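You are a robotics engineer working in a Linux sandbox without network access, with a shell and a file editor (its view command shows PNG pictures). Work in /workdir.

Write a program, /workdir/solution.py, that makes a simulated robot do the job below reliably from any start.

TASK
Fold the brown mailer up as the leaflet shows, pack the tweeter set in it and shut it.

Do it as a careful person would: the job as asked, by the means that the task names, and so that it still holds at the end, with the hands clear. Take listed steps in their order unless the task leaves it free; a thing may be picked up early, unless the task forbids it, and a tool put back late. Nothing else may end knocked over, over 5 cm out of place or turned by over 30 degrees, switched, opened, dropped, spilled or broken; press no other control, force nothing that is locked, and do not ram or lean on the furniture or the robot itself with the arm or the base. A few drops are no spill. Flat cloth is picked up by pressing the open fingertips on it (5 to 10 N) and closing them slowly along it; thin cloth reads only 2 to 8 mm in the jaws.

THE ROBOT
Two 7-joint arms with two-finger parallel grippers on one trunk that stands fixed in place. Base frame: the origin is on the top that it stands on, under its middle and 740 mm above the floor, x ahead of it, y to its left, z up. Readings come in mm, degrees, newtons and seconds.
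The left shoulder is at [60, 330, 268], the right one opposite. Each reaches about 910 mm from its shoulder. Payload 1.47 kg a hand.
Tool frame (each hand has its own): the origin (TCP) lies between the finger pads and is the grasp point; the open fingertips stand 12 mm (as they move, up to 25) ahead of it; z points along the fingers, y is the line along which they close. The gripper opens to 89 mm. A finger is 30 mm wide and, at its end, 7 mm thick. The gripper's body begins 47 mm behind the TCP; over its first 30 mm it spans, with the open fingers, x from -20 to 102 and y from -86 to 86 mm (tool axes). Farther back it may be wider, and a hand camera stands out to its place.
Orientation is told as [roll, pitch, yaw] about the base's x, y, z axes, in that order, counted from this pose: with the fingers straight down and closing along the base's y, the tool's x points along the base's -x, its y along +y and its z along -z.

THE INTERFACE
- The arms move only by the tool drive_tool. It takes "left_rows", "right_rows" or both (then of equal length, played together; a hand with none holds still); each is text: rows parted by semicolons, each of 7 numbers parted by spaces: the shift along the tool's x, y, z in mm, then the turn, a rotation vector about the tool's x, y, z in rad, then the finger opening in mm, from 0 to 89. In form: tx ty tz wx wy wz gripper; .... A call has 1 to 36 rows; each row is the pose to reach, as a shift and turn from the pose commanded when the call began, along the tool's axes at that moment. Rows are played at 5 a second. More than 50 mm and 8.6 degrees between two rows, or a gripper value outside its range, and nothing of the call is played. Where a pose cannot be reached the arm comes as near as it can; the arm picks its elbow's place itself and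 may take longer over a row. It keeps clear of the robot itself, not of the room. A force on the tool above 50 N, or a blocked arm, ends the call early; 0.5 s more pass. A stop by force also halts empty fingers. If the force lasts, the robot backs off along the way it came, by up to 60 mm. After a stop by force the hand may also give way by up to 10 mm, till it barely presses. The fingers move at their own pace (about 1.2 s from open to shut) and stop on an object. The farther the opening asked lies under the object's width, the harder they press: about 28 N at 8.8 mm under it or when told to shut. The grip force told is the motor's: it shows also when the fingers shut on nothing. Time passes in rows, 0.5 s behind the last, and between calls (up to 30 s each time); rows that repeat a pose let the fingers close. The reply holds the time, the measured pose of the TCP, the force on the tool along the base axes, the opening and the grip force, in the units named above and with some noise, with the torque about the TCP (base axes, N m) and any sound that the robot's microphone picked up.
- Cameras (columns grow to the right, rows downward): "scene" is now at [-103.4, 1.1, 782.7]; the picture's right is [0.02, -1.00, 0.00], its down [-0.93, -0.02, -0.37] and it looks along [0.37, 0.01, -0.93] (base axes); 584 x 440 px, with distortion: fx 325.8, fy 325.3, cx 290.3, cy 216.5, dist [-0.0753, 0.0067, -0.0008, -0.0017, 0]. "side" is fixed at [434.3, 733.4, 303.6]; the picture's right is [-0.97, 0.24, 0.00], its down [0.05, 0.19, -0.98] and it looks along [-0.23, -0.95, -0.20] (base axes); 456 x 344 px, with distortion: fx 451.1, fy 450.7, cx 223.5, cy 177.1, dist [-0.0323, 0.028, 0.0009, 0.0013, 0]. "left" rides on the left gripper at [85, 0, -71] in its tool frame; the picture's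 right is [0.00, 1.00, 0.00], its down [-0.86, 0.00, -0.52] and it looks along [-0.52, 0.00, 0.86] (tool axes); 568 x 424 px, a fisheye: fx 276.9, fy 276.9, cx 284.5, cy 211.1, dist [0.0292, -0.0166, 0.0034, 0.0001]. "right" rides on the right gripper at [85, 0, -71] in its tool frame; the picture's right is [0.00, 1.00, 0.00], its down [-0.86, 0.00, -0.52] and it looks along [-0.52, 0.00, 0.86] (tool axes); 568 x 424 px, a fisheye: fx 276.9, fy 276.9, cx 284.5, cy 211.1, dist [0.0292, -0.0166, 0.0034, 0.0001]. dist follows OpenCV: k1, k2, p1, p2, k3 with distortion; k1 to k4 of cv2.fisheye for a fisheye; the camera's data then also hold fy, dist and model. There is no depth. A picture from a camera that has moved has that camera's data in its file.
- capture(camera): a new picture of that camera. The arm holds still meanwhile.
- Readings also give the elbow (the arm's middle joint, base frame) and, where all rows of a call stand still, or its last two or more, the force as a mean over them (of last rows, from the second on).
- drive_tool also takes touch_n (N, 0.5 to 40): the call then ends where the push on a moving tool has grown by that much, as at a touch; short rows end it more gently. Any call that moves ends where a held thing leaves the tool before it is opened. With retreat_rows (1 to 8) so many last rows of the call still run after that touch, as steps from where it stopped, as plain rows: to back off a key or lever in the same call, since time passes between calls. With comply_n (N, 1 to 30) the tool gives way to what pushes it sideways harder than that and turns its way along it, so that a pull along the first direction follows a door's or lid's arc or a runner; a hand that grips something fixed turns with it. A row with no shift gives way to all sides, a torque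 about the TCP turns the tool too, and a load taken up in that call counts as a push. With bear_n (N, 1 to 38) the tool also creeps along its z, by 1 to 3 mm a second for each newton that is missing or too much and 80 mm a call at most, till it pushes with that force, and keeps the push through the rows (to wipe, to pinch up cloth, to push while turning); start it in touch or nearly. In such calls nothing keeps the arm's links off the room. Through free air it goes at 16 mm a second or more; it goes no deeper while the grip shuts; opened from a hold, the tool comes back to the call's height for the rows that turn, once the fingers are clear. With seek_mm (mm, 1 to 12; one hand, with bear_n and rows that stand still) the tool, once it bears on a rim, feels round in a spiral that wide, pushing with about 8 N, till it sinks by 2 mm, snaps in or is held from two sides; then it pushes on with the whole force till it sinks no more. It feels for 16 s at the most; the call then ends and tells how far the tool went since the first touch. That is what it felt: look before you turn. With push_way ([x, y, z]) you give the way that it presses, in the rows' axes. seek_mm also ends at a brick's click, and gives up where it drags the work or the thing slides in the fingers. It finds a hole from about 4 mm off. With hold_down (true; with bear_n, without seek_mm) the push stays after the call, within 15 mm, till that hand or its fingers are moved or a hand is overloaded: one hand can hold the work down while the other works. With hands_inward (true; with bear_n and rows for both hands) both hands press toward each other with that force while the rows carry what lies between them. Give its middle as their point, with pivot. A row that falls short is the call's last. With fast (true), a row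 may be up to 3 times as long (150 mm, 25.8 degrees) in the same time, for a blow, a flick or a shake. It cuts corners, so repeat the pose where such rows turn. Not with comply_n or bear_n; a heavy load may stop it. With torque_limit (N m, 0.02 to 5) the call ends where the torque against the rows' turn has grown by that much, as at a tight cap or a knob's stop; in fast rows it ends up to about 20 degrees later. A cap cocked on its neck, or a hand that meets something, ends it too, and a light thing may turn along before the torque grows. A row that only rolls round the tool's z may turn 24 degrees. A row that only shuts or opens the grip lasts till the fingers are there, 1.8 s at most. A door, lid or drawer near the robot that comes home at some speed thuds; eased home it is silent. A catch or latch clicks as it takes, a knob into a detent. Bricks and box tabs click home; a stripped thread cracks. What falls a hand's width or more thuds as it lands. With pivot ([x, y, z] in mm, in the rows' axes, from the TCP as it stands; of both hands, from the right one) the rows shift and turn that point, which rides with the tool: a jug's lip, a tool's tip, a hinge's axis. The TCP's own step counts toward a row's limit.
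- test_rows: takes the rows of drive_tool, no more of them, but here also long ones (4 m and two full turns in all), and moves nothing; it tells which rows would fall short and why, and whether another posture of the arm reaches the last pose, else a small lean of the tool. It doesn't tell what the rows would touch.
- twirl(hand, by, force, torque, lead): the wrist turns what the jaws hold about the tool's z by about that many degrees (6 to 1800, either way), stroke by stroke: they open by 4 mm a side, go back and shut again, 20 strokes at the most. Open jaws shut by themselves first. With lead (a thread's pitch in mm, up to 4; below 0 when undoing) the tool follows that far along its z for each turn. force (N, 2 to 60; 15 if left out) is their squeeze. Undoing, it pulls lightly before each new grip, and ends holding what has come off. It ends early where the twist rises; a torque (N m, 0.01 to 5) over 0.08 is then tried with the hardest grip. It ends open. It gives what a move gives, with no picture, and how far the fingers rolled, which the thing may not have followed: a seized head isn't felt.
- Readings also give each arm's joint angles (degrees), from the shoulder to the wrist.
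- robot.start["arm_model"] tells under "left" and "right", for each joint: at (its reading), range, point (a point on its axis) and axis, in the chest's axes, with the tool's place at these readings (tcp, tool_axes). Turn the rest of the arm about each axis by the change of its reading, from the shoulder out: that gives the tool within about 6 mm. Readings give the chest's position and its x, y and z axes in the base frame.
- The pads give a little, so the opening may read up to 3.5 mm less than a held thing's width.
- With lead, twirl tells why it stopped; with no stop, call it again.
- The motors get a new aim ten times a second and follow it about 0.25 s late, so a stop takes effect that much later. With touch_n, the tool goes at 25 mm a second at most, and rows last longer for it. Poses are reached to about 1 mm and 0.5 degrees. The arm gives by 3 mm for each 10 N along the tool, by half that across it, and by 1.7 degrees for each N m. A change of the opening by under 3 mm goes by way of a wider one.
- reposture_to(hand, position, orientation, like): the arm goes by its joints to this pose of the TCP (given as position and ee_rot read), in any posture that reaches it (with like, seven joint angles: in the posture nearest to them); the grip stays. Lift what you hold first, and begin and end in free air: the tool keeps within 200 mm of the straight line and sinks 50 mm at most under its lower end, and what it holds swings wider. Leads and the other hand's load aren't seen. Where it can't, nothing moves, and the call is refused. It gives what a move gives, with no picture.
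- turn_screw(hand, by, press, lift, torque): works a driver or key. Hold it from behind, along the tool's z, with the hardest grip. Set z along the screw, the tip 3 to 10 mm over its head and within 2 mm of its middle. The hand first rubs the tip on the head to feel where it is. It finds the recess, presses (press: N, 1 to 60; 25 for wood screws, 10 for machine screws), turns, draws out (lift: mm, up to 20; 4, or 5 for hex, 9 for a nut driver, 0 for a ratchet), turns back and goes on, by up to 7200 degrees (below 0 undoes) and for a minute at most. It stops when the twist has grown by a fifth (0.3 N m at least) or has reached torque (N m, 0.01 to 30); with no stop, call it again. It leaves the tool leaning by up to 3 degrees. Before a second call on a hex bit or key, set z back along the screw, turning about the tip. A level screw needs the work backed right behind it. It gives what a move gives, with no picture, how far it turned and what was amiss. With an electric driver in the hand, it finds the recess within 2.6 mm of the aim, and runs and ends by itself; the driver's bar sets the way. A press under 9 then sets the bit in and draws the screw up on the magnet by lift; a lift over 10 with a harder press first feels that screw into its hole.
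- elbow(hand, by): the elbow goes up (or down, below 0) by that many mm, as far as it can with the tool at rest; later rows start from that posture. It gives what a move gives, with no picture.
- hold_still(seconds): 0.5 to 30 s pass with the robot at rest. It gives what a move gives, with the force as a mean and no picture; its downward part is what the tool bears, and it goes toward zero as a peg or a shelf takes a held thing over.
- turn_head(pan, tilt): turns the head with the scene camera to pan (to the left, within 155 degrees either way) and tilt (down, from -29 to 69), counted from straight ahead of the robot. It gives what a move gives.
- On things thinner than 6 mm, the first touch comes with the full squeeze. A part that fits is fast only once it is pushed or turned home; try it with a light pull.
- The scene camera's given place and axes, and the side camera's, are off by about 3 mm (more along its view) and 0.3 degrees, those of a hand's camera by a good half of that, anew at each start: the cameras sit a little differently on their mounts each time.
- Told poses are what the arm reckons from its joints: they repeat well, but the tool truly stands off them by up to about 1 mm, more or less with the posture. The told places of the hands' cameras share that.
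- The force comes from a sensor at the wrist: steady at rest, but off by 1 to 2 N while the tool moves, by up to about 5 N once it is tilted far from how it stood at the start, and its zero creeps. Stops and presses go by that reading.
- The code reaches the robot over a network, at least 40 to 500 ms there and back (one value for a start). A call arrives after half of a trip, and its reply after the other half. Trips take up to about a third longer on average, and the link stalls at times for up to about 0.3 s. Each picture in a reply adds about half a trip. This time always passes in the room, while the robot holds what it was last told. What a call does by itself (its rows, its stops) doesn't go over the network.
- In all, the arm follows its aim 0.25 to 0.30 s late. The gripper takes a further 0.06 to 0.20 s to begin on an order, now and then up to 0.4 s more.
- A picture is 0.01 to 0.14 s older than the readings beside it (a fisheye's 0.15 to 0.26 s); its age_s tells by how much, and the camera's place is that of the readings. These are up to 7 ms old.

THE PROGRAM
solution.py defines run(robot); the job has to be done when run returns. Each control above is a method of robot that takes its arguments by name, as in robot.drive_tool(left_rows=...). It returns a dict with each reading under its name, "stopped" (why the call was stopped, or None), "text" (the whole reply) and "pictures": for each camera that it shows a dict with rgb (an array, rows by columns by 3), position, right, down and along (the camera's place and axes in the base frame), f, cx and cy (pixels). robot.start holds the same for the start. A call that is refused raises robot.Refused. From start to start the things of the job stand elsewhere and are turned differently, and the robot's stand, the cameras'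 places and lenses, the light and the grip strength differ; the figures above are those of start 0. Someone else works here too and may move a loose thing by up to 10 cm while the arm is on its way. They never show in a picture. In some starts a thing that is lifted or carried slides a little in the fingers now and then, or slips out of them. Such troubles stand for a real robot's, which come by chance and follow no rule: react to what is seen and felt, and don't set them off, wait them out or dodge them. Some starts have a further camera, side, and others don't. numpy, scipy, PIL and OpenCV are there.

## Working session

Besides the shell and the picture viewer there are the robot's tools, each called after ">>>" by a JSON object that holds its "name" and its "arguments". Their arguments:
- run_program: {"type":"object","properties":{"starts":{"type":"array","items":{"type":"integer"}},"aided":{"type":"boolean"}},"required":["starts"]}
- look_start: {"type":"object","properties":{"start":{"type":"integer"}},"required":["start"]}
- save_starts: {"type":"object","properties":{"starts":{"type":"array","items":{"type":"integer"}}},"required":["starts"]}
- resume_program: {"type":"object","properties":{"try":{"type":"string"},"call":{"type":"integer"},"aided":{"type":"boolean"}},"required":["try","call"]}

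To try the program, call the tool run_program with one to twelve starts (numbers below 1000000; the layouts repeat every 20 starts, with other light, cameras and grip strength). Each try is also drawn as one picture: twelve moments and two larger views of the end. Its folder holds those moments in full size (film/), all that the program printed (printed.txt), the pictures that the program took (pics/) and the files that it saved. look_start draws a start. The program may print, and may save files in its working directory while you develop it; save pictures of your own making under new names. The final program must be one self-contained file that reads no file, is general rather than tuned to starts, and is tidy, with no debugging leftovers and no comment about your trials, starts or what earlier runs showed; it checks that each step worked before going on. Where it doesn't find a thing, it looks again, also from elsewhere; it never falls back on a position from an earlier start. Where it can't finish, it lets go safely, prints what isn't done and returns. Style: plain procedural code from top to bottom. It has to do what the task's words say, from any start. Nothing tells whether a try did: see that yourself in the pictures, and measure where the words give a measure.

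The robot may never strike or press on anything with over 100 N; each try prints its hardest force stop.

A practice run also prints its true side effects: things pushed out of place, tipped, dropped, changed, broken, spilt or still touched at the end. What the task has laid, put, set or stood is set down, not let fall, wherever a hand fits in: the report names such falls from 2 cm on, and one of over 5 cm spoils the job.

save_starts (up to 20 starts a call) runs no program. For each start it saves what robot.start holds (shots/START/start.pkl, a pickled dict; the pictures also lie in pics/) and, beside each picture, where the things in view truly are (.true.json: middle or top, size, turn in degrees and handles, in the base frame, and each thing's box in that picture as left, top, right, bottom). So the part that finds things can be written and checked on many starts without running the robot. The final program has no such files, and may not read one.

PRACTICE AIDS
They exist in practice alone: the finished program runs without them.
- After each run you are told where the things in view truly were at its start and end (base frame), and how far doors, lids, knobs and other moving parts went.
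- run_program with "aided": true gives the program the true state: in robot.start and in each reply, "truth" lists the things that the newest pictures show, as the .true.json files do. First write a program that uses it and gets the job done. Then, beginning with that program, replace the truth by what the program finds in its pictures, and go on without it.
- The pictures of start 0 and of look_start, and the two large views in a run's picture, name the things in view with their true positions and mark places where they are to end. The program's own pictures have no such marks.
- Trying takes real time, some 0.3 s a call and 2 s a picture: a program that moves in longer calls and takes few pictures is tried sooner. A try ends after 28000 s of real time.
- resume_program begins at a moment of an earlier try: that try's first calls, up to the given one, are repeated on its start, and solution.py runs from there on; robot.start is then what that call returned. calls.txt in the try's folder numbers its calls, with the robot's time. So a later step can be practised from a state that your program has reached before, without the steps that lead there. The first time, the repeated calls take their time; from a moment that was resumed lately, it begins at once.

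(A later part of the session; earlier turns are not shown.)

```bash
cd /workdir; dev/tr 060_start7 54 70; echo ...; dev/tr 060_start7 187 300 250
```

```text
#54 capture<check_blank |
#55 120.5 fly<travel L[-57.7 170.2 18.2] F[0.3 0.1 -0.1] g0 |
#56 122.8 slide_blank<set_out L[-57.8 171.4 6. ] F[0.4 0.2 0.7] g0 TOUCH |
#57 125.8 fly<travel R[-18.7 -24.4 19.2] F[-0.2 -0.2 -0.4] g0 |
#58 128.3 slide_blank<set_out R[-19.4 -26.1 7. ] F[0. -0.4 0.8] g0 TOUCH | M=305,-118,42
#59 135.9 slide_blank<set_out L[14.1 201.3 4.8] F[-3.6 5.6 13.5] g0 R[-159.8 142.5 5.9] F[0.6 -1.9 10.2] g0 | M=293,-100,24
#60 138.1 slide_blank<set_out L[15.9 200. 26.8] F[0.3 0.2 0. ] g0 q[-19 4 74 150 21 44 101] R[-170.3 142.4 23.2] F[-0.1 -0.1 -0.5] g0 q[15 -35 56 170 58 61 82] STOP stopped in row 4 (right hand): the arm was blocked (arm near the 
#61 139.3 release<withdraw L[23. 193.9 50.6] F[0.1 0.1 0.2] g0 |
#62 141.1 release<withdraw L[22.8 193.6 249.4] F[0.5 0.5 -0.2] g0 |
#63 143.4 release<withdraw R[-158.4 141. 49.4] F[-0.3 -0.2 -0.5] g0 |
#64 145.4 release<withdraw R[-159. 140.8 252.2] F[-0.1 -0.3 -0.5] g0 |
#65 148.2 fly<travel L[268. 309. 268.8] F[0. 0.5 -0.1] g88 |
#66 151.0 fly<travel R[-118.4 -124.4 267.1] F[-0.1 -0.1 -0.6] g88 |
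#67 capture<check_blank |
#68 capture<check_blank |
#69 155.4 fly<travel L[-51.5 142.4 19.2] F[0.2 0.2 -0.3] g0 |
#70 157.9 slide_blank<set_out L[-51.7 143.9 6.3] F[0.3 0.4 0.4] g0 TOUCH |
...
#187 capture<look |
#187 == STEP 5 raising the back wall
#188 401.4 fly<travel R[78.5 -14.5 58.4] F[0.2 -0.4 -0.8] g0 |
#189 403.8 come_in<hold_down R[78.1 -15.9 14.2] F[0.1 -0.5 -0.6] g0 q[-25 21 49 138 2 59 113] |
#190 405.7 hold_down<raise_back R[78.2 -16.1 6.5] F[0.4 -0.9 0.9] g0 TOUCH |
#191 407.3 bear<hold_down R[78. -16. 5.3] F[-1.2 -0.8 7. ] g0 |
#192 408.9 bear<hold_down R[78. -16.2 4.7] F[-1.6 -1.7 19.1] g0 |
#193 410.5 bear<hold_down R[78. -16.2 4.7] F[-1.7 -1. 25.4] g0 |
#194 412.1 bear<hold_down R[78. -16.2 4.6] F[-0.9 0.5 25. ] g0 |
#195 capture<look |
#196 416.7 fly<travel L[-23.9 226.3 73.2] F[0.3 0.3 -0.7] g72 |
#197 419.3 come_in<raise_back L[-33.5 221. 27.1] F[0.1 0.1 -0.7] g72 q[21 -14 40 163 42 37 26] |
#198 421.3 pinch<raise_back L[-35.4 222.5 20.2] F[0. 3.2 0.1] g3 | TF=85
#199 426.2 swing<raise_back L[-33.3 16.5 178.1] F[-0.6 2.4 -3.1] g3 q[18 5 52 118 12 60 66] | M=212,-143,2 tilt1 BW=100 LID=7 TF=-20 rw=-3
#200 427.4 raise_back<fold_up R[74.2 -16.6 20.8] F[-0.7 -2.6 -2.2] g0 | M=215,-160,2 BW=95 TF=-15 rw=-11
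#201 429.6 raise_back<fold_up R[224.5 -217.6 151.4] F[-0.1 -0.5 -0.9] g0 | M=215,-161,2 rw=-1
#202 431.6 swing<raise_back L[-33.3 -50.3 147.6] F[-0.3 -0.2 2.1] g3 q[36 32 46 93 -10 73 85] !left hand out of reach, approached as far as the arm can: row 7 (row 7: the arm would meet the other arm; short by 12.0 mm and 2.0 degrees) | M=215,-151,2 
#203 435.0 raise_back<fold_up L[-36.2 81.5 180.1] F[-0.1 0.2 -0.7] g3 | M=213,-161,2 tilt2 BW=73 LID=3 TF=7
#204 436.2 release<withdraw L[-36.3 81.5 179.9] F[0. 0.3 -0.6] g30 | M=213,-162,2 BW=71
#205 437.4 release<withdraw L[-30.7 84.1 204.4] F[0.2 0.5 -0.7] g30 | M=214,-162,2
#206 438.6 release<withdraw L[-29.7 83.4 246.5] F[0.1 0.3 -0.7] g30 | M=214,-163,2 BW=61 LID=1
#207 439.8 release<withdraw R[239. -219.2 171. ] F[-0.2 -0.6 -0.8] g0 |
#208 441.0 release<withdraw R[239.2 -218.5 251. ] F[-0.3 -0.8 -1.2] g0 |
#209 444.8 fly<travel L[103.1 431.9 267.6] F[0.1 0.3 -0.5] g89 |
#210 448.8 reposture<rest L[104.2 430.7 268.3] F[0.1 0.2 -0.3] g89 q[-29 -55 25 146 20 86 76] |
#211 451.2 fly<travel R[83. -148.8 267.1] F[-0.2 -0.9 -0.8] g89 |
#212 capture<look |
#213 capture<look |
#213 == STEP 6 setting the back wall upright
#214 456.5 fly<travel R[43.9 -54.6 72.1] F[-0.2 -0.6 -0.8] g34 |
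#215 458.9 come_in<pinch_front R[45.7 -54. 30.1] F[-0.4 -0.8 -0.7] g34 q[2 -23 29 169 23 41 8] |
#216 460.3 pinch<pinch_front R[45.7 -54. 30. ] F[-0.4 -0.9 -0.6] g3 | M=214,-161,2 FW=90
#217 466.5 bring_to<press_back R[6.7 69.1 30.4] F[-0.4 -1. -0.9] g3 | M=273,-50,-90 BW=56
#218 467.8 release<withdraw R[44.5 -53.7 30.2] F[0.9 -0.2 -1. ] g30 |
#219 468.9 release<withdraw R[48.5 -54.6 54.9] F[0.5 -0.5 -1. ] g30 |
#220 470.8 release<withdraw R[48.8 -54.6 247.9] F[0.6 -0.3 -0.9] g30 |
#221 473.2 fly<travel R[240.7 29.1 266.9] F[0.9 -0. -1.1] g88 |
#222 474.5 reposture<rest R[239.4 30.1 268.2] F[0.8 -0.1 -1.1] g88 q[-28 -55 25 146 20 86 76] |
#223 477.7 fly<travel L[-170. -0.5 58.5] F[-0.2 0.1 -0.3] g70 |
#224 480.5 come_in<hold_down L[-169.6 1.4 14.4] F[-0.1 0.2 -0.3] g70 q[-15 -17 67 165 59 26 86] |
#225 482.4 hold_down<press_back L[-170. 1.2 6. ] F[0. 0.1 0.4] g70 TOUCH |
#226 484.0 bear<hold_down L[-170.1 1.7 5.3] F[-2.2 -0.5 8.5] g72 |
#227 485.6 bear<hold_down L[-170. 2. 4.8] F[-0.5 -3.3 18.7] g73 |
#228 487.2 bear<hold_down L[-169.7 1.3 4.3] F[-2.7 -2.3 24.2] g76 |
#229 488.8 bear<hold_down L[-169.9 1.2 4.4] F[-1.9 -2.1 24.8] g77 |
#230 490.4 bear<hold_down L[-169.9 0.9 4.4] F[1.6 -1.4 24.5] g76 |
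#231 492.6 bear<hold_down L[-170. 0.4 4.4] F[-0.1 0.2 24.7] g76 |
#232 capture<look |
#233 495.9 fly<travel R[-30.6 186.2 189.8] F[0.9 -0.3 -0.9] g0 |
#234 498.3 come_in<press_back R[-29.5 186.8 144.3] F[0.7 -0.6 -0.9] g0 q[-26 21 65 115 -12 55 135] |
#235 505.5 press_back<fold_up R[-31.4 32.9 25.1] F[3.5 4.7 21.2] g0 | BW=141 TF=-3 rbe=-7 lbe=-7
#236 515.0 press_back<fold_up L[-170.6 -1.1 4.3] F[-0.3 0.1 23.6] g76 R[-31.6 30.8 22. ] F[-0.2 4.6 10.1] g0 | BW=147 rbe=-27 lbe=-27
#237 520.4 press_back<fold_up R[-29.7 106.6 245.5] F[0.7 -0.5 -1.3] g0 | M=272,-50,-90 BW=87 TF=-1 rbe=-11 lbe=-11
#238 523.8 fly<travel R[239.8 27.2 267.4] F[0.8 -0.5 -1.1] g88 |
#239 529.4 release<withdraw L[-172.9 -4.3 3.6] F[1.1 1.2 5.8] g91 | M=272,-49,-90
#240 530.6 release<withdraw L[-178.5 -6.3 24.5] F[-0.2 0.1 -0.7] g89 | M=272,-48,-90
#241 532.6 release<withdraw L[-179.4 -6. 258.4] F[-0.3 0.2 -0.6] g89 |
#242 535.0 fly<travel L[-340.5 28.4 268.6] F[-0.5 0.3 -0.4] g89 |
#243 capture<look |
#244 capture<look |
#244 == STEP 7 folding a back ear in
#245 539.2 fly<travel R[58.3 -11.3 59.1] F[0.9 -0.3 -1. ] g32 |
#246 542.1 come_in<hold_down R[58.8 -10.8 13.5] F[0.9 -0.2 -1.1] g32 q[-10 -19 65 165 59 27 90] |
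#247 544.0 hold_down<hold_base R[58.4 -10.3 5.8] F[0.9 -0.5 0. ] g32 TOUCH |
#248 546.2 bear<hold_down R[57.8 -9.6 4.8] F[1.2 -0.8 7.5] g32 |
#249 547.8 bear<hold_down R[57.8 -9.5 4.4] F[3.6 -3.3 20. ] g35 |
#250 549.4 bear<hold_down R[57.8 -9.6 4.1] F[2.9 -3.8 28.4] g36 | FW=86
#251 551.0 bear<hold_down R[57.7 -9.9 4.1] F[3.2 -1.6 27.4] g36 |
#252 552.6 bear<hold_down R[57.6 -9.9 4.3] F[-0.6 -0.5 25.2] g35 | FW=85
#253 554.2 bear<hold_down R[57.6 -10. 4.1] F[1.8 -0.6 27.8] g36 |
#254 capture<look |
#255 559.8 reposture<travel L[-339.7 28.5 267.8] F[-0.3 0.2 -0.4] g89 q[-11 -50 14 147 11 83 -153] |
#256 563.4 fly<travel L[-155.1 113.2 58.2] F[0.1 0.1 -0.2] g0 |
#257 566.2 come_in<fold_ear L[-130. 100.2 13.2] F[0.1 0.3 -0.7] g0 q[122 -44 -110 152 -18 14 -158] |
#258 569.2 fold_ear<fold_up L[-68.4 29. 12.8] F[0. -0.6 -0.4] g0 | M=273,-48,-90 FW=83 BW=81 lbe=155
#259 577.8 fold_ear<fold_up L[-68.7 29. 12.8] F[-0.3 -0.5 -0.1] g0 R[57.3 -10.2 4. ] F[1.8 -0.4 27.4] g36 |
#260 579.5 fold_ear<fold_up L[-117.9 25.4 13.6] F[-0. 0.1 -0.6] g0 | lbe=91
#261 581.3 fold_ear<fold_up L[-139.6 0.4 75.1] F[-0.1 0.1 -0.3] g0 |
#262 582.5 release<withdraw L[-146.6 0.6 99. ] F[-0.2 0.3 -0.6] g0 |
#263 584.2 release<withdraw L[-146.9 -0.2 248.3] F[-0.2 0.2 -0.7] g0 |
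#264 586.6 fly<travel L[-339.8 29. 255.8] F[-0. 0.1 -0.5] g0 |
#265 591.0 reposture<travel L[-339.8 28.2 256.1] F[-0.1 0.3 -0.3] g0 q[-27 -54 25 146 20 86 77] |
#266 593.6 fly<travel L[-339.7 28.3 267.4] F[-0.4 0.3 -0.4] g89 |
#267 594.8 release<withdraw R[59.4 -13.6 1.7] F[-1.2 0.8 7.2] g65 | M=264,-50,-90 FW=71 BW=78 rfe=-16 lfe=-17
#268 596.0 release<withdraw R[65.7 -15.7 21.8] F[0.8 -0.2 -1.2] g62 | M=263,-52,-90 FW=75 rfe=-23 lfe=-23
#269 598.0 release<withdraw R[66.4 -16.2 249.8] F[0.7 -0.1 -1.4] g62 |
#270 600.4 fly<travel R[240.7 28.3 267.6] F[1.1 -0.3 -1.2] g89 |
#271 capture<look |
#272 capture<look |
#272 == STEP 8 folding a front ear in
#273 604.2 fly<travel R[57.6 -11.2 58.6] F[0.9 -0.5 -1.2] g32 |
#274 606.6 come_in<hold_down R[57.7 -10.8 14.1] F[0.8 -0.3 -1.2] g32 q[-4 -20 61 167 60 27 90] |
#275 608.5 hold_down<hold_base R[58. -10.3 5.9] F[1. -0.6 -0.6] g32 TOUCH |
#276 610.1 bear<hold_down R[58. -10. 5.6] F[1.1 -2.2 6.6] g32 |
#277 611.7 bear<hold_down R[57.8 -9.8 5. ] F[3.6 -2.8 19.1] g34 |
#278 613.3 bear<hold_down R[57.8 -10. 4.7] F[2.9 -3.4 28.2] g35 |
#279 614.9 bear<hold_down R[58. -10.5 4.8] F[1.9 -2.9 29.4] g35 |
#280 616.5 bear<hold_down R[58. -10.8 4.9] F[0.8 -1.9 28. ] g35 |
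#281 618.1 bear<hold_down R[57.8 -10.7 4.8] F[1.1 -1.2 28.2] g35 |
#282 capture<look |
#283 623.0 reposture<travel L[-343.6 35.9 267.7] F[-0.3 0.2 -0.5] g89 q[-6 -49 11 147 8 82 -125] |
#284 626.6 fly<travel L[-101.9 -110. 58.8] F[-0.4 0.4 -0.2] g0 |
#285 629.2 come_in<fold_ear L[-102.8 -104.1 12.9] F[-0.4 0.2 -0.1] g0 q[15 -9 54 160 29 32 -136] |
#286 632.2 fold_ear<fold_up L[-74.2 -23.8 13.3] F[-0.9 0.8 0.1] g0 | FW=87 rfe=-24 lfe=150
#287 640.8 fold_ear<fold_up L[-74.4 -23.7 13.2] F[-0.4 1. -0.1] g0 R[57.8 -11.5 4.8] F[1.2 -1.3 28. ] g35 |
#288 642.4 fold_ear<fold_up L[-116.7 -27.1 12.8] F[-0.2 0.4 -0.5] g0 | lfe=89
#289 643.4 fold_ear<fold_up L[-121.4 -27.3 73. ] F[-0. 0.4 -0.3] g0 |
#290 644.6 release<withdraw L[-122.4 -25.2 97.7] F[-0.3 0.4 -0.6] g0 |
#291 646.2 release<withdraw L[-123.3 -25.4 247.7] F[-0.3 0.3 -0.6] g0 |
#292 648.8 fly<travel L[-343.4 35.9 255.4] F[-0.2 0.3 -0.4] g0 |
#293 653.8 reposture<travel L[-343.1 36.3 255.8] F[-0.3 0.3 -0.2] g0 q[-28 -55 25 146 20 86 76] |
#294 655.2 fly<travel L[-343.6 36.4 261.9] F[-0.2 0.5 -0.7] g72 |
#295 656.4 release<withdraw R[60.2 -15.2 2.8] F[-1.1 -0.1 8.4] g64 | M=260,-54,-91 FW=69 rfe=-15
#296 657.6 release<withdraw R[66.6 -17.7 23.6] F[1. -0.4 -1.4] g62 | M=259,-56,-91 FW=75 rfe=-21
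#297 659.6 release<withdraw R[68.1 -17.1 250.3] F[0.9 -0.7 -1.4] g62 |
#298 662.0 fly<travel R[236.4 37. 267.4] F[1. -0.5 -1.4] g89 |
#299 capture<look |
#300 capture<look |
#300 == STEP 9 folding a back ear in
```

```bash
cd /workdir; dev/tr 060_start3 198 262 200 | grep -v "release<\|bear<\|capture"; echo; dev/tr 060_start10 120 135 330;  dev/tr 060_start10 205 262 330 | grep -v "release<\|bear<\|capture"
```

```text
#198 445.8 touch_table<fold_edge L[10.5 288. 1.1] F[0.3 -0.5 0.2] g0 |
#199 448.7 press_edge<fold_edge L[10. 280. 1.1] F[0.1 0. -0.1] g0 TOUCH |
#200 449.8 press_edge<fold_edge L[10. 280. 1.1] F[1.1 10.1 3.9] g0 |
#201 450.8 press_edge<fold_edge L[9.9 279.3 1.5] F[0.4 15.6 6.5] g0 | M=210,-142,0
#202 452.3 fold_edge<raise_flap L[8.7 273.2 22.8] F[-0.4 13.6 1.1] g0 | M=211,-143,0 TF=27
#203 453.4 fold_edge<raise_flap L[9.8 287.9 1.1] F[0.1 -0.5 -0.1] g0 | TF=8
#204 456.6 press_edge<fold_edge L[10.1 278.2 1.5] F[0.5 0.6 -0.1] g0 TOUCH |
#205 457.7 press_edge<fold_edge L[10.1 278. 1.2] F[-0. 5.1 1.2] g0 |
#206 458.8 press_edge<fold_edge L[10.1 277.9 1.2] F[1.5 7.8 2.4] g0 |
#207 462.0 fold_edge<raise_flap L[9.8 217.4 32.8] F[1.4 4.1 1. ] g0 | TF=116
#208 464.5 fold_edge<raise_flap L[9.8 274.6 34.1] F[0.2 -0.5 -0.2] g0 | TF=59
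#211 470.1 fly<travel L[89.6 431.1 268.2] F[0.2 -0.9 -0.3] g89 |
#215 479.0 fly<travel R[92.9 -149.6 267.7] F[-0.2 -0.1 -0.5] g88 |
#217 == STEP 5 raising the back wall
#218 483.3 fly<travel R[78.3 -14.6 58.8] F[-0.1 -0.6 -0.3] g0 |
#219 485.7 come_in<hold_down R[77.8 -15.1 13.5] F[-0.6 -0.8 -0.3] g0 q[-19 17 42 140 7 58 110] |
#220 487.7 hold_down<raise_back R[78.6 -15.2 6.3] F[-0.9 -0.5 1.3] g0 TOUCH |
#226 499.1 fly<travel L[-23.8 226.7 72.4] F[0.3 -0.4 -0.1] g73 |
#227 501.8 come_in<raise_back L[-32.9 221.3 27.5] F[0.4 -0.2 0.1] g73 q[21 -14 40 163 40 38 26] |
#228 503.9 pinch<raise_back L[-35.1 219.7 21.4] F[0.1 -1.3 0.6] g3 | TF=84
#229 508.8 swing<raise_back L[-34.5 14.9 179.1] F[-2. 1.4 -0.5] g3 q[19 5 52 118 12 61 65] | BW=100 LID=8 TF=-20
#230 510.0 raise_back<fold_up R[76.2 -19.2 21.1] F[-0.1 -1.1 -1.1] g0 | M=212,-159,1 BW=95 TF=-16 rw=-8
#231 513.1 raise_back<fold_up R[225.3 -218.9 152.2] F[-0.4 -0.5 -0.2] g0 | M=211,-159,1 rw=-1
#232 515.0 swing<raise_back L[-32.7 -46.5 152.4] F[0.5 -1.9 4. ] g3 q[36 29 45 95 -9 72 83] !left hand out of reach, approached as far as the arm can: row 6 (row 6: the arm would meet the other arm; s
#233 517.6 raise_back<fold_up L[-35.4 81.6 182.3] F[0.3 0.6 6.1] g3 | M=208,-141,1 BW=80 LID=4 TF=1
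#239 529.7 fly<travel L[99.4 433.1 269.8] F[0.5 -0.7 -0.2] g89 |
#240 532.2 fly<travel R[91.6 -147. 266.7] F[-0.2 -0.3 -0.1] g89 |
#243 536.5 fly<travel R[77. -14.7 59.8] F[-0.6 -0.1 -0.5] g0 |
#244 539.2 come_in<hold_down R[78.3 -15.5 13.4] F[-0.3 -0.2 -0.4] g0 q[-24 18 46 140 4 59 110] |
#245 541.0 hold_down<raise_back R[78.4 -15.6 6.5] F[-0.3 -0.6 0.6] g0 TOUCH |
#252 554.0 fly<travel L[-24.1 153.3 208.5] F[0.7 -0.3 -0.2] g71 |
#253 556.7 come_in<raise_back L[-32.9 147.6 163. ] F[0.5 -0.2 0.1] g71 q[18 -23 41 142 34 64 41] |
#254 558.8 pinch<raise_back L[-34.1 146.2 155.8] F[2.2 -3.7 0. ] g3 | TF=27
#255 561.5 swing<raise_back L[-33.8 15.1 178.2] F[-0.4 1.1 -1.3] g3 q[19 8 53 116 8 60 69] | M=209,-156,2 BW=102 TF=-18 rw=-4
#256 562.8 raise_back<fold_up R[72.7 -18.3 21. ] F[-0.7 -1.6 -1.5] g0 | M=211,-164,3 BW=99 LID=4 TF=-15 rw=-8
#257 565.9 raise_back<fold_up R[223.3 -217.9 151.2] F[-0.5 -0.5 -0.5] g0 | M=210,-165,2 rw=-1
#258 567.8 swing<raise_back L[-34.8 -40. 155.2] F[0.9 -1.3 4.1] g3 q[34 30 48 95 -10 71 85] !left hand out of reach, approached as far as the arm can: row 6 (row 6: the arm would meet the other arm; s
#259 570.2 raise_back<fold_up L[-34.9 82.3 181.5] F[0.7 -0.3 -0.4] g3 | M=208,-155,2 BW=79 LID=3 TF=3

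#120 282.9 bear<hold_down L[43.1 40. 4.1] F[-2.4 4.3 11.9] g0 |
#121 284.6 bear<hold_down L[43.1 40. 3.7] F[-3. 6.2 21. ] g0 |
#122 286.3 bear<hold_down L[42.9 40.1 3.6] F[-2.8 6.6 28.7] g0 |
#123 288.0 bear<hold_down L[43. 40. 3.6] F[-1.9 3.7 30.2] g0 |
#124 289.7 bear<hold_down L[43. 40. 3.6] F[-1.9 1.9 29.6] g0 |
#125 capture<look |
#126 292.8 fly<travel R[41.5 -133.1 27.3] F[0.5 -0.5 0.4] g0 |
#127 294.4 come_in<touch_table R[42.3 -132.1 6.7] F[-0.6 -0.2 0.7] g0 q[-26 -26 46 173 34 41 78] |
#128 296.8 touch_table<fold_edge R[42. -132.2 1. ] F[-0.1 -0.1 0.8] g0 TOUCH |
#129 297.7 touch_table<fold_edge R[42.2 -132.1 1. ] F[0. -0.2 0.7] g0 |
#130 300.6 press_edge<fold_edge R[42.2 -124.5 1.3] F[0. -0.8 0.3] g0 TOUCH |
#131 301.7 press_edge<fold_edge R[41.5 -123.5 1.1] F[0.5 -11.5 1.9] g0 | M=213,-153,-1
#132 302.8 press_edge<fold_edge R[41.3 -122.8 1.4] F[0.9 -16.8 2.5] g0 | M=213,-152,-1
#133 304.3 fold_edge<fold_front R[40.9 -118.6 19.5] F[-0.2 -0. 0.4] g0 q[-22 -29 45 172 33 46 83] STOP stopped in row 4 (left hand): the force on the tool passed its limit at 50 N (th | M=213,-150,-1 FW=3
#134 305.6 release<withdraw R[45.7 -117.8 44.5] F[0.1 -0.3 0.3] g0 |
#135 307.7 release<withdraw R[45.2 -119. 247.8] F[-0.2 -0.2 0.2] g0 |
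#206 454.2 fly<travel L[80.6 435.9 268.2] F[0.2 -0.3 -0.3] g89 |
#210 463.0 fly<travel R[95.2 -143.4 267.5] F[0.3 -0.1 0.7] g89 |
#212 == STEP 5 raising the back wall
#213 467.4 fly<travel R[77.2 -15.1 59.1] F[0.7 -0.2 0.6] g0 |
#214 470.1 come_in<hold_down R[78.6 -15.4 14.1] F[0.5 0.1 0.7] g0 q[-20 16 42 140 8 58 110] |
#215 472.0 hold_down<raise_back R[79. -15.3 6.5] F[1. 0. 1.1] g0 TOUCH |
#221 483.9 fly<travel L[-24.9 226.5 72.5] F[-0.9 -0.7 0.5] g72 |
#222 486.6 come_in<raise_back L[-32.6 221.5 27.3] F[-0.7 -0.3 0.5] g72 q[8 -15 53 161 44 40 21] |
#223 488.8 pinch<raise_back L[-34.5 220.4 20.9] F[-1. 0.4 1.2] g3 | TF=85
#224 493.7 swing<raise_back L[-34.8 14.5 179.2] F[-3.6 1.5 1.2] g3 q[6 10 67 117 5 60 69] | BW=100 LID=8 TF=-20 rw=-4
#225 495.0 raise_back<fold_up R[74.3 -17.3 21.2] F[0.3 -1.4 -0.7] g0 | M=212,-158,1 BW=97 TF=-18 rw=-10
#226 498.1 raise_back<fold_up R[225.5 -215.8 152.3] F[0.2 0.2 0.6] g0 | M=212,-160,0 rw=-1
#227 500.2 swing<raise_back L[-33.4 -44.7 153.3] F[-0.3 -2.6 4.5] g3 q[30 33 53 95 -14 72 86] !left hand out of reach, approached as far as the arm can: row 6 (row 6: the arm would meet the other arm; short by 9.0 mm and 1.0 degrees) | M=212,-153,0 BW=121 TF=-32
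#228 502.7 raise_back<fold_up L[-35.8 82.9 181.1] F[-1.3 -0.3 2.2] g3 | M=209,-150,0 BW=78 LID=3 TF=4
#234 514.8 fly<travel L[90.8 438.5 268. ] F[0.1 0.1 -0.1] g89 |
#235 517.2 fly<travel R[90.9 -143.6 267.5] F[0.1 -0.2 0.6] g89 |
#238 523.0 fly<travel R[44.1 -56.3 73. ] F[0.3 -0.1 0.8] g34 |
#239 525.5 come_in<pinch_front R[45.1 -55.3 28.9] F[0.1 -0.3 0.6] g34 q[7 -23 23 170 20 40 12] |
#240 527.2 pinch<pinch_front R[45. -55.2 28.9] F[0.3 -0.2 0.9] g3 | M=211,-162,1
#241 529.9 bring_to<raise_back R[43.3 -37.8 29.9] F[0.5 0.4 0.8] g3 | M=209,-144,0 tilt1 BW=55
#245 538.1 fly<travel R[91.9 -145.1 268.1] F[0.2 -0.1 1. ] g89 |
#246 541.5 fly<travel R[77.7 -14.9 59.6] F[0.5 0.3 0.8] g0 |
#247 544.1 come_in<hold_down R[78.2 -15.4 14. ] F[0.3 -0.1 0.7] g0 q[-22 17 45 140 6 58 111] |
#248 546.0 hold_down<raise_back R[78.4 -15.4 6.5] F[0.9 -0.2 2. ] g0 TOUCH |
#256 560.9 fly<travel L[-23.8 156.6 206.2] F[-1. -0.3 0.6] g72 | M=209,-144,0
#257 563.6 come_in<raise_back L[-32.6 151.2 161.5] F[-0.8 -0.6 0.5] g72 q[7 -30 49 143 39 69 32] |
#258 565.5 pinch<raise_back L[-34. 149.9 153.6] F[1. -4.5 0.7] g3 | M=210,-144,0 TF=28
#259 568.4 swing<raise_back L[-33.4 15.7 178.9] F[0.9 0.9 -1. ] g3 q[-2 11 74 118 4 60 70] | M=209,-145,1 tilt1 BW=102 LID=3 TF=-18 rw=-3
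#260 569.9 raise_back<fold_up R[72.6 -18.3 21.8] F[0.6 -1. -0.2] g0 | M=206,-147,0 tilt1 rw=-9
#261 573.0 raise_back<fold_up R[222.1 -216.8 151.3] F[0.2 -0. 0.8] g0 | M=207,-147,0 tilt1 rw=-1
#262 575.1 swing<raise_back L[-34.2 -50. 147.8] F[-0.9 -2.4 3.1] g3 q[30 36 54 93 -16 74 88] !left hand out of reach, approached as far as the arm can: row 7 (row 7: the arm would meet the other arm; short by 13.0 mm and 2.0 degrees) | M=210,-147,0 BW=125 LID=5 TF=-33
```

View /workdir/runs/060_start3/film.png

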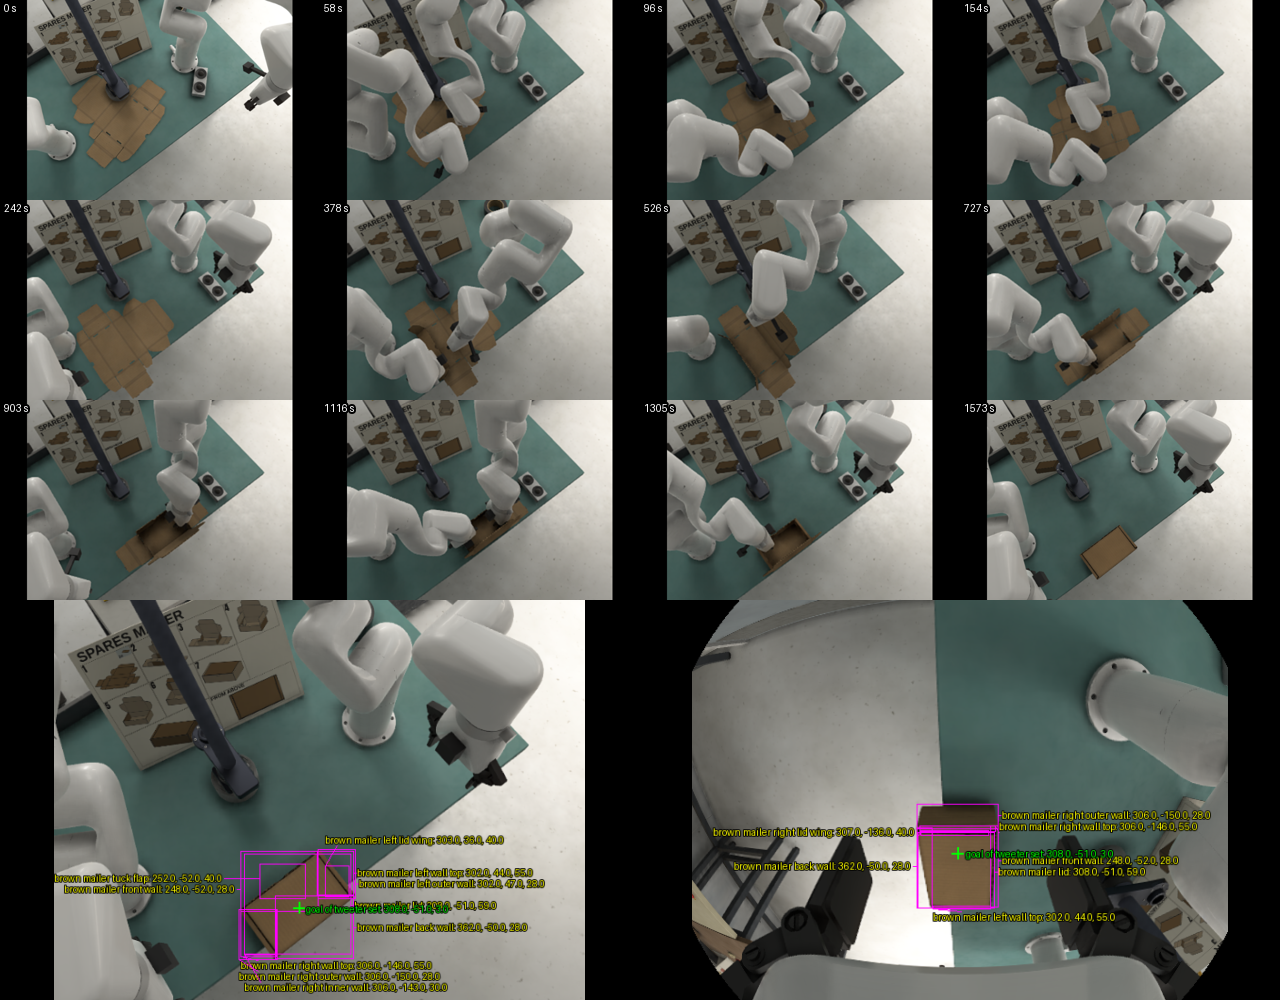

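```bash
cd /workdir; grep -n "STEP" runs/060_start3/trace.txt | cut -d: -f2 | tr '\n' ';'; echo; dev/tr 060_start3 610 690 260 | grep -v "capture"
```

```text
#9 == STEP 1 moving the tweeter set aside;#24 == STEP 2 bringing the blank within reach;#143 == STEP 3 folding the front wall up;#177 == STEP 4 raising the tuck flap;#217 == STEP 5 raising the back wall;#268 == STEP 6 setting the back wall upright;#299 == STEP 7 folding a back ear in;#325 == STEP 8 folding a front ear in;#346 == STEP 9 folding a back ear in;#380 == STEP 10 folding a front ear in;#399 == STEP 11 rolling a side wall;#504 == STEP 12 rolling a side wall;#572 == STEP 13 folding a wing in;#589 == STEP 14 folding a wing in;#606 == STEP 15 folding the tuck flap;#623 == STEP 16 packing the tweeter set;#635 == STEP 17 shutting the lid;
#610 1384.9 pinch<fold_tuck R[45.7 55.9 189.8] F[2.8 -0.6 -0.2] g3 | M=270,-50,-90 TF=0
#611 1390.1 fold_tuck<fold_up R[45.2 133.1 127.3] F[0.9 2.6 4.7] g3 | M=270,-50,-91 BW=83 LID=-51 TF=113
#612 1396.7 fold_tuck<fold_up L[-45.2 -59. 29.9] F[-1.7 -0.3 6.3] g3 R[45.2 133.5 126.3] F[1.4 2.1 3.7] g3 | M=269,-50,-91
#613 1399.2 fold_tuck<fold_up R[45.9 89.4 175.5] F[-0.1 1.7 2.3] g3 | LID=-17 TF=59
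#614 1400.6 fold_tuck<fold_up R[45.5 89. 176.5] F[0.2 0. -0.2] g44 | M=270,-50,-90 LID=-22
#615 1401.7 fold_tuck<fold_up R[45.2 53.8 225.3] F[-0.3 0.4 -0.2] g44 |
#616 1406.8 fly<travel R[216.8 35.1 267.2] F[0.5 -0.1 -0.2] g89 |
#617 1408.4 fly<travel R[240.8 32.9 268. ] F[0.3 -0.1 -0.2] g89 |
#618 1409.7 release<withdraw L[-46.8 -59.7 25. ] F[0. -0.2 -1.8] g30 |
#619 1411.0 release<withdraw L[-49.7 -60.3 49.8] F[-0.2 -0. -1.8] g30 |
#620 1412.8 release<withdraw L[-50.8 -59.9 245.3] F[0.1 -0.2 -1.8] g30 |
#621 1415.7 fly<travel L[-339.3 21.7 267.5] F[0.2 -0.1 -1.4] g89 |
#623 == STEP 16 packing the tweeter set
#624 1421.3 fly<travel L[-392.1 -28.7 94.1] F[0. -0.2 -1.3] g82 |
#626 1425.5 take_tweeter<pack_tweeter L[-393.3 -26.3 18.3] F[-0.1 -0. -1.3] g82 |
#627 1427.2 take_tweeter<pack_tweeter L[-393.3 -27.9 12. ] F[-0.1 -0.5 -0.6] g57 | TW=239,344,19,0 tilt0
#628 1428.2 take_tweeter<pack_tweeter L[-394.2 -28. 21.9] F[-0.1 -0.1 -3.4] g57 | TW=239,345,29,0 tilt0
#629 1432.3 pack_tweeter<<module> L[-190.3 -24.1 22.1] F[0.4 0. -3.1] g57 | TW=244,143,29,-90 tilt0
#630 1435.4 pack_tweeter<<module> L[0.2 -0.7 78.1] F[0.5 -0.1 -2.9] g57 | TW=267,-47,85,-90 tilt0
#631 1439.7 set_down<pack_tweeter L[-0.6 -0.7 15.5] F[0.3 0.1 -3. ] g57 TOUCH | TW=267,-46,22,-90 tilt0
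#632 1441.3 set_down<pack_tweeter L[0.1 -0.6 18. ] F[0.5 0.1 -1.2] g68 | TW=267,-47,22,-90 tilt0
#633 1442.8 set_down<pack_tweeter L[0.5 -1.1 92.2] F[0.4 0.2 -1.3] g68 |
#634 1444.0 pack_tweeter<<module> L[0.5 -26.8 137.2] F[0.6 -0.1 -1.1] g68 |
#635 == STEP 17 shutting the lid
#636 1445.5 release<withdraw L[6.2 -26.2 161.7] F[0.4 0.2 -1.2] g68 |
#637 1447.0 release<withdraw L[6. -26.8 252.7] F[0.4 0. -1.2] g68 |
#638 1452.3 fly<travel L[-304.2 25.3 267.2] F[0.3 0. -1.2] g88 |
#639 1454.0 fly<travel L[-339.7 30.7 267.9] F[0.3 0. -1.4] g88 |
#640 1459.6 reposture<travel R[240.3 33.8 267.6] F[0.2 -0.1 -0.5] g89 q[-12 -50 15 147 11 83 -153] |
#641 1462.6 fly<travel R[5.4 102.6 212. ] F[0.4 -0.5 -0.2] g0 |
#642 1467.9 shut_lid<<module> R[5.3 7.4 156.3] F[0.5 -0.2 2.7] g0 | LID=15 TF=97
#643 1472.6 fly<travel L[-3.8 89.6 131.2] F[0.2 0.2 -0.8] g0 |
#644 1473.7 shut_lid<<module> L[-3.9 66.7 127.5] F[0.8 3.1 -0.2] g0 | TW=267,-46,22,-90 tilt0
#645 1479.8 shut_lid<<module> L[-4.4 45.6 76.5] F[-1. 1.6 3.4] g0 R[4.8 -50.7 90.7] F[-0.3 -2.8 1.1] g0 | BW=85 LID=59 TF=105
#646 1482.8 shut_lid<<module> L[-4.1 39.3 67.8] F[0.5 2.6 3.6] g0 R[4.9 -57.3 59.1] F[-0.1 -3.7 -0.3] g0 | LID=75 TF=107
#647 1483.9 shut_lid<<module> L[-3.6 39.1 66.4] F[-1.7 3.2 8.3] g0 | M=271,-51,-90 TW=268,-47,22,-90 tilt0 LID=78
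#648 1485.2 shut_lid<<module> R[5.1 -71.3 69.7] F[0.1 0.1 -0.3] g0 | BW=88 LID=82 TF=95
#649 1489.7 shut_lid<<module> R[57.9 -59.4 146.2] F[0.3 0.2 -0.2] g0 q[71 -62 -8 177 -24 50 -98] ELBOW-555 STOP stopped in row 5 (right hand): the arm was blocked (forearm on something outside | M=270,-50,-90 TW=267,-47,22,-90 tilt0
#650 1491.0 release<withdraw L[-7.6 36.8 87.7] F[0.1 -0.2 -1.4] g0 |
#651 1492.8 release<withdraw L[-8.4 35.7 250. ] F[0. -0.2 -1.4] g0 |
#652 1494.1 release<withdraw R[63.6 -66.9 169.4] F[-0.1 -0.1 0.3] g0 ELBOW-572 |
#653 1495.3 release<withdraw R[62.9 -67.5 249.3] F[0.1 -0.1 -0.3] g0 ELBOW-571 |
#654 1499.5 fly<travel L[-338.8 30.8 268.3] F[0.3 -0.1 -1.4] g88 |
#655 1500.8 reposture<rest L[-339. 31.5 267.6] F[0.2 -0.3 -1.4] g88 q[-28 -55 25 146 20 86 76] |
#656 1504.0 fly<travel R[241.2 33.9 256.4] F[0.3 -0.3 -0.5] g0 ELBOW-496 |
#657 1508.0 reposture<travel R[240.2 33.6 255.2] F[0.3 -0.2 -0.5] g0 q[-28 -55 25 146 20 86 76] |
#658 1509.5 fly<travel R[240.9 34.5 262.7] F[0.2 -0.1 -0.5] g73 |
#661 1515.0 reposture<travel R[239.5 30.3 268.1] F[0.5 -0.2 -0.2] g88 q[-7 -49 11 147 9 82 -117] |
#662 1519.3 fly<travel R[5.5 -67.4 62.1] F[-0.1 -0.2 -0.3] g0 |
#663 1528.1 shut_lid<<module> R[5.8 89.8 163.6] F[0.4 -0.1 -0.4] g0 | M=304,-51,-89 TW=300,-48,22,-89 tilt0
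#664 1531.4 shut_lid<<module> R[5.4 7.9 155.7] F[0.2 -0.3 -0.1] g0 |
#665 1536.0 fly<travel L[-5.2 88.8 128.4] F[-0.3 -0.1 -1.1] g0 |
#666 1537.1 shut_lid<<module> L[-4.4 65. 127.5] F[-0.3 -0.2 -1.2] g0 |
#667 1543.2 shut_lid<<module> L[-4.3 43.7 74.6] F[-0.2 0. -1.1] g0 R[5.1 -49.7 89.6] F[0.2 -0.1 -0.4] g0 |
#668 1545.8 shut_lid<<module> L[-4.4 37.3 66.4] F[0.8 1. 0.9] g0 R[4.6 -55.8 59.3] F[-0.2 0. -0.4] g0 | LID=83
#669 1546.9 shut_lid<<module> L[-4.9 35.3 62.2] F[0.2 0.4 0.3] g0 | TW=300,-47,22,-89 tilt0 LID=87 TF=91
#670 1548.2 shut_lid<<module> R[4.1 -71.1 69.7] F[0.2 -0.3 -0.3] g0 |
#671 1551.2 shut_lid<<module> R[69.5 -60.4 144. ] F[-0.3 -0.3 -0.1] g0 q[69 -67 -10 178 -24 52 -102] ELBOW-567 STOP stopped in row 4 (right hand): the arm was blocked (forearm on something outside |
#672 1552.4 release<withdraw L[-8.2 35.5 87.2] F[-0.3 -0.3 -1.5] g0 |
#673 1554.3 release<withdraw L[-9. 35. 249.4] F[-0.3 -0.2 -1.3] g0 |
#674 1556.8 release<withdraw R[60.3 -60.6 149.9] F[0.2 -0.2 -0.1] g0 q[70 -63 -8 176 -23 51 -100] ELBOW-556 STOP stopped in row 3 (right hand): the arm was blocked (forearm on something outside |
#675 1558.1 release<withdraw R[65.1 -67.8 173.7] F[0.1 -0.1 -0.3] g0 ELBOW-570 |
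#676 1559.3 release<withdraw R[65.4 -67.7 249.7] F[-0. -0.1 -0.4] g0 ELBOW-570 |
#677 1563.5 fly<travel L[-340. 29.6 268.2] F[0.1 -0.3 -1.3] g89 |
#678 1566.6 fly<travel R[240.4 29.2 256. ] F[0.1 0.1 -0.6] g0 ELBOW-495 |
#679 1570.6 reposture<travel R[239.5 30. 255.4] F[0.4 -0.3 -0.3] g0 q[-28 -54 25 146 20 86 76] |
#680 1572.1 fly<travel R[240. 30.7 260.3] F[0.4 0.3 -0.4] g64 |
```

```bash
cd /workdir; dev/tr 060_start7 527 556 260 | grep -v "capture"; dev/tr 060_start5 580 612 260 | grep -v "capture\|release"
```

```text
#527 == STEP 17 shutting the lid
#528 1183.6 release<withdraw L[6.1 -27. 162.3] F[-0.2 -0.2 -0.1] g68 |
#529 1185.0 release<withdraw L[5.2 -26.4 253.5] F[-0.4 -0.3 0. ] g68 |
#530 1190.2 fly<travel L[-308. 18.5 266.8] F[-0.4 -0.3 -0.1] g89 |
#531 1191.8 fly<travel L[-342.9 24.1 268. ] F[0.1 -0.3 -0.3] g89 |
#532 1197.3 reposture<travel R[236.5 35.1 267.5] F[0.4 0.1 -1.2] g89 q[-12 -50 15 147 11 83 -153] |
#533 1200.1 fly<travel R[4.4 98.8 216.8] F[0.4 -0.1 -1.1] g0 |
#534 1205.3 shut_lid<<module> R[5.5 7.2 155.5] F[0.9 -0.1 1.2] g0 | LID=13 TF=100
#535 1210.0 fly<travel L[-4. 89. 128.9] F[-0.1 -0.2 -0.1] g0 |
#536 1210.8 shut_lid<<module> L[-4.5 68. 128.2] F[0.9 3.7 -0.1] g0 | M=270,-53,-91 LID=15
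#537 1216.8 shut_lid<<module> L[-4.4 45.6 76.2] F[-0.1 2.3 2.1] g0 R[5.3 -51.1 89.3] F[0.4 -3.4 0.2] g0 | M=272,-53,-90 TW=269,-52,22,89 tilt0 BW=85 LID=61 TF=103
#538 1219.8 shut_lid<<module> L[-4.5 39.1 67.6] F[-1.4 3.4 4.4] g0 R[5.6 -57.5 58.7] F[0.7 -3.3 -1.3] g0 | M=273,-53,-90 TW=269,-53,22,89 tilt0 LID=76 TF=105
#539 1220.8 shut_lid<<module> L[-4.2 38.6 65.9] F[-1.7 3.3 8.8] g0 | M=273,-54,-90 LID=79
#540 1222.0 shut_lid<<module> R[5.4 -72.2 68.8] F[0.6 0. -1.3] g0 | BW=88 LID=82 TF=95
#541 1224.4 shut_lid<<module> R[154.5 -70.6 169.4] F[0.7 -0.5 -1.4] g0 ELBOW-621 |
#542 1226.4 shut_lid<<module> L[-4.5 34.8 54.8] F[-1.4 -2.3 8.5] g0 | LID=94 TF=86
#543 1235.0 shut_lid<<module> L[-4.5 34.9 54.7] F[-1.2 -2. 7.8] g0 R[155. -71. 169.6] F[0.4 -0.1 -1.3] g0 ELBOW-621 |
#544 1237.6 shut_lid<<module> L[-4.7 35.6 81.5] F[-0.4 -0.3 0. ] g0 |
#545 1238.8 release<withdraw L[-9.7 35. 106. ] F[-0.3 -0.5 -0.1] g0 |
#546 1240.4 release<withdraw L[-10. 34.7 248.8] F[-0.1 -0.5 -0.1] g0 |
#547 1241.6 release<withdraw R[159.4 -78.2 193.3] F[0.4 -0.4 -1.2] g0 ELBOW-623 |
#548 1242.8 release<withdraw R[159.2 -78. 249.7] F[0.6 -0.1 -1.4] g0 ELBOW-620 |
#549 1246.8 fly<travel L[-343.6 24.7 266.2] F[-0.3 -0. 0. ] g89 |
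#550 1248.1 reposture<rest L[-343.2 25. 267.8] F[-0.4 -0.4 0.1] g89 q[-28 -55 25 146 20 86 76] |
#551 1250.7 fly<travel R[236.7 35.4 255.3] F[0.5 -0.2 -1.2] g0 ELBOW-557 |
#552 1254.7 reposture<travel R[236.4 35.3 255.2] F[0.7 -0.1 -1.3] g0 q[-28 -55 25 146 20 86 76] |
#553 1256.2 fly<travel R[236.5 35.5 262.9] F[0.5 -0.2 -1.3] g73 |
#580 1426.8 set_down<pack_tweeter L[0.1 -1.1 92.9] F[-0.9 0.2 0.4] g68 |
#581 1428.0 pack_tweeter<<module> L[-0.4 -25.9 137.8] F[-1.2 0.5 0.6] g68 |
#582 == STEP 17 shutting the lid
#585 1436.9 fly<travel L[-307. 30.6 267.4] F[-1. 0. 0.8] g89 |
#586 1438.7 fly<travel L[-342. 36.7 268.3] F[-1. -0.2 0.3] g89 |
#587 1444.4 reposture<travel R[238.1 36. 267.6] F[-0. -0.3 -0.7] g89 q[-12 -50 14 147 11 83 -153] |
#588 1447.4 fly<travel R[4.5 92.3 212.7] F[0. 0.1 -0.7] g0 |
#589 1452.8 shut_lid<<module> R[5.5 8.9 155.9] F[0.3 -0.3 2.3] g0 | LID=11 TF=100
#590 1457.6 fly<travel L[-2.9 89.9 130.3] F[-0.9 0.1 0.8] g0 |
#591 1458.7 shut_lid<<module> L[-5.2 66.9 127.6] F[-0.4 3.5 0.8] g0 | M=264,-55,-88 TW=261,-50,22,-89 tilt0 LID=14
#592 1464.9 shut_lid<<module> L[-5. 44.5 76.2] F[-0.7 0.6 4.5] g0 R[5. -50.1 89.7] F[-0.8 -3.3 1.1] g0 | M=265,-55,-88 TW=261,-50,22,-88 tilt0 BW=85 LID=59 TF=111
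#593 1468.0 shut_lid<<module> L[-5.1 39.3 68. ] F[-2.2 3.8 6.8] g0 R[5.7 -56.2 58.4] F[0.2 -4.3 -0.9] g0 | M=266,-55,-88 TW=263,-50,22,-88 tilt0 LID=75
#594 1469.2 shut_lid<<module> L[-4.5 38.6 67.2] F[-1.5 3.9 9.9] g0 | M=267,-55,-88 LID=77
#595 1470.7 shut_lid<<module> R[6.1 -69.9 68.8] F[0.2 -0.2 -0.7] g0 | M=267,-55,-87 BW=87 LID=82 TF=94
#596 1473.2 shut_lid<<module> R[155. -70.1 169.5] F[0. 0.1 -0.4] g0 ELBOW-623 | M=266,-55,-87
#597 1475.5 shut_lid<<module> L[-4.9 34.7 55.2] F[-3.2 -2.5 10.8] g0 | LID=95 TF=84
#598 1484.2 shut_lid<<module> L[-4.8 34.8 55.1] F[-2.4 -1.9 10.7] g0 R[155. -70. 169.5] F[-0. -0.2 -0.8] g0 ELBOW-623 | M=266,-55,-88 TW=263,-51,22,-88 tilt0
#599 1487.0 shut_lid<<module> L[-5.2 34.8 80.6] F[-1.2 -0.3 0.4] g0 |
#604 1497.2 fly<travel L[-341.5 36.2 266.8] F[-1. -0.4 0.4] g89 |
#605 1498.7 reposture<rest L[-341.7 36.2 268. ] F[-0.7 -0.2 0.4] g89 q[-28 -55 25 146 20 86 76] |
#606 1501.5 fly<travel R[238.4 36.5 255.8] F[-0.1 -0.1 -0.4] g0 ELBOW-568 |
#607 1505.6 reposture<travel R[238.5 36.2 255.6] F[-0. -0.1 -0.6] g0 q[-28 -55 25 146 20 86 76] |
#608 1507.2 fly<travel R[238.3 35.5 262. ] F[0.1 -0.4 -0.2] g72 |
```

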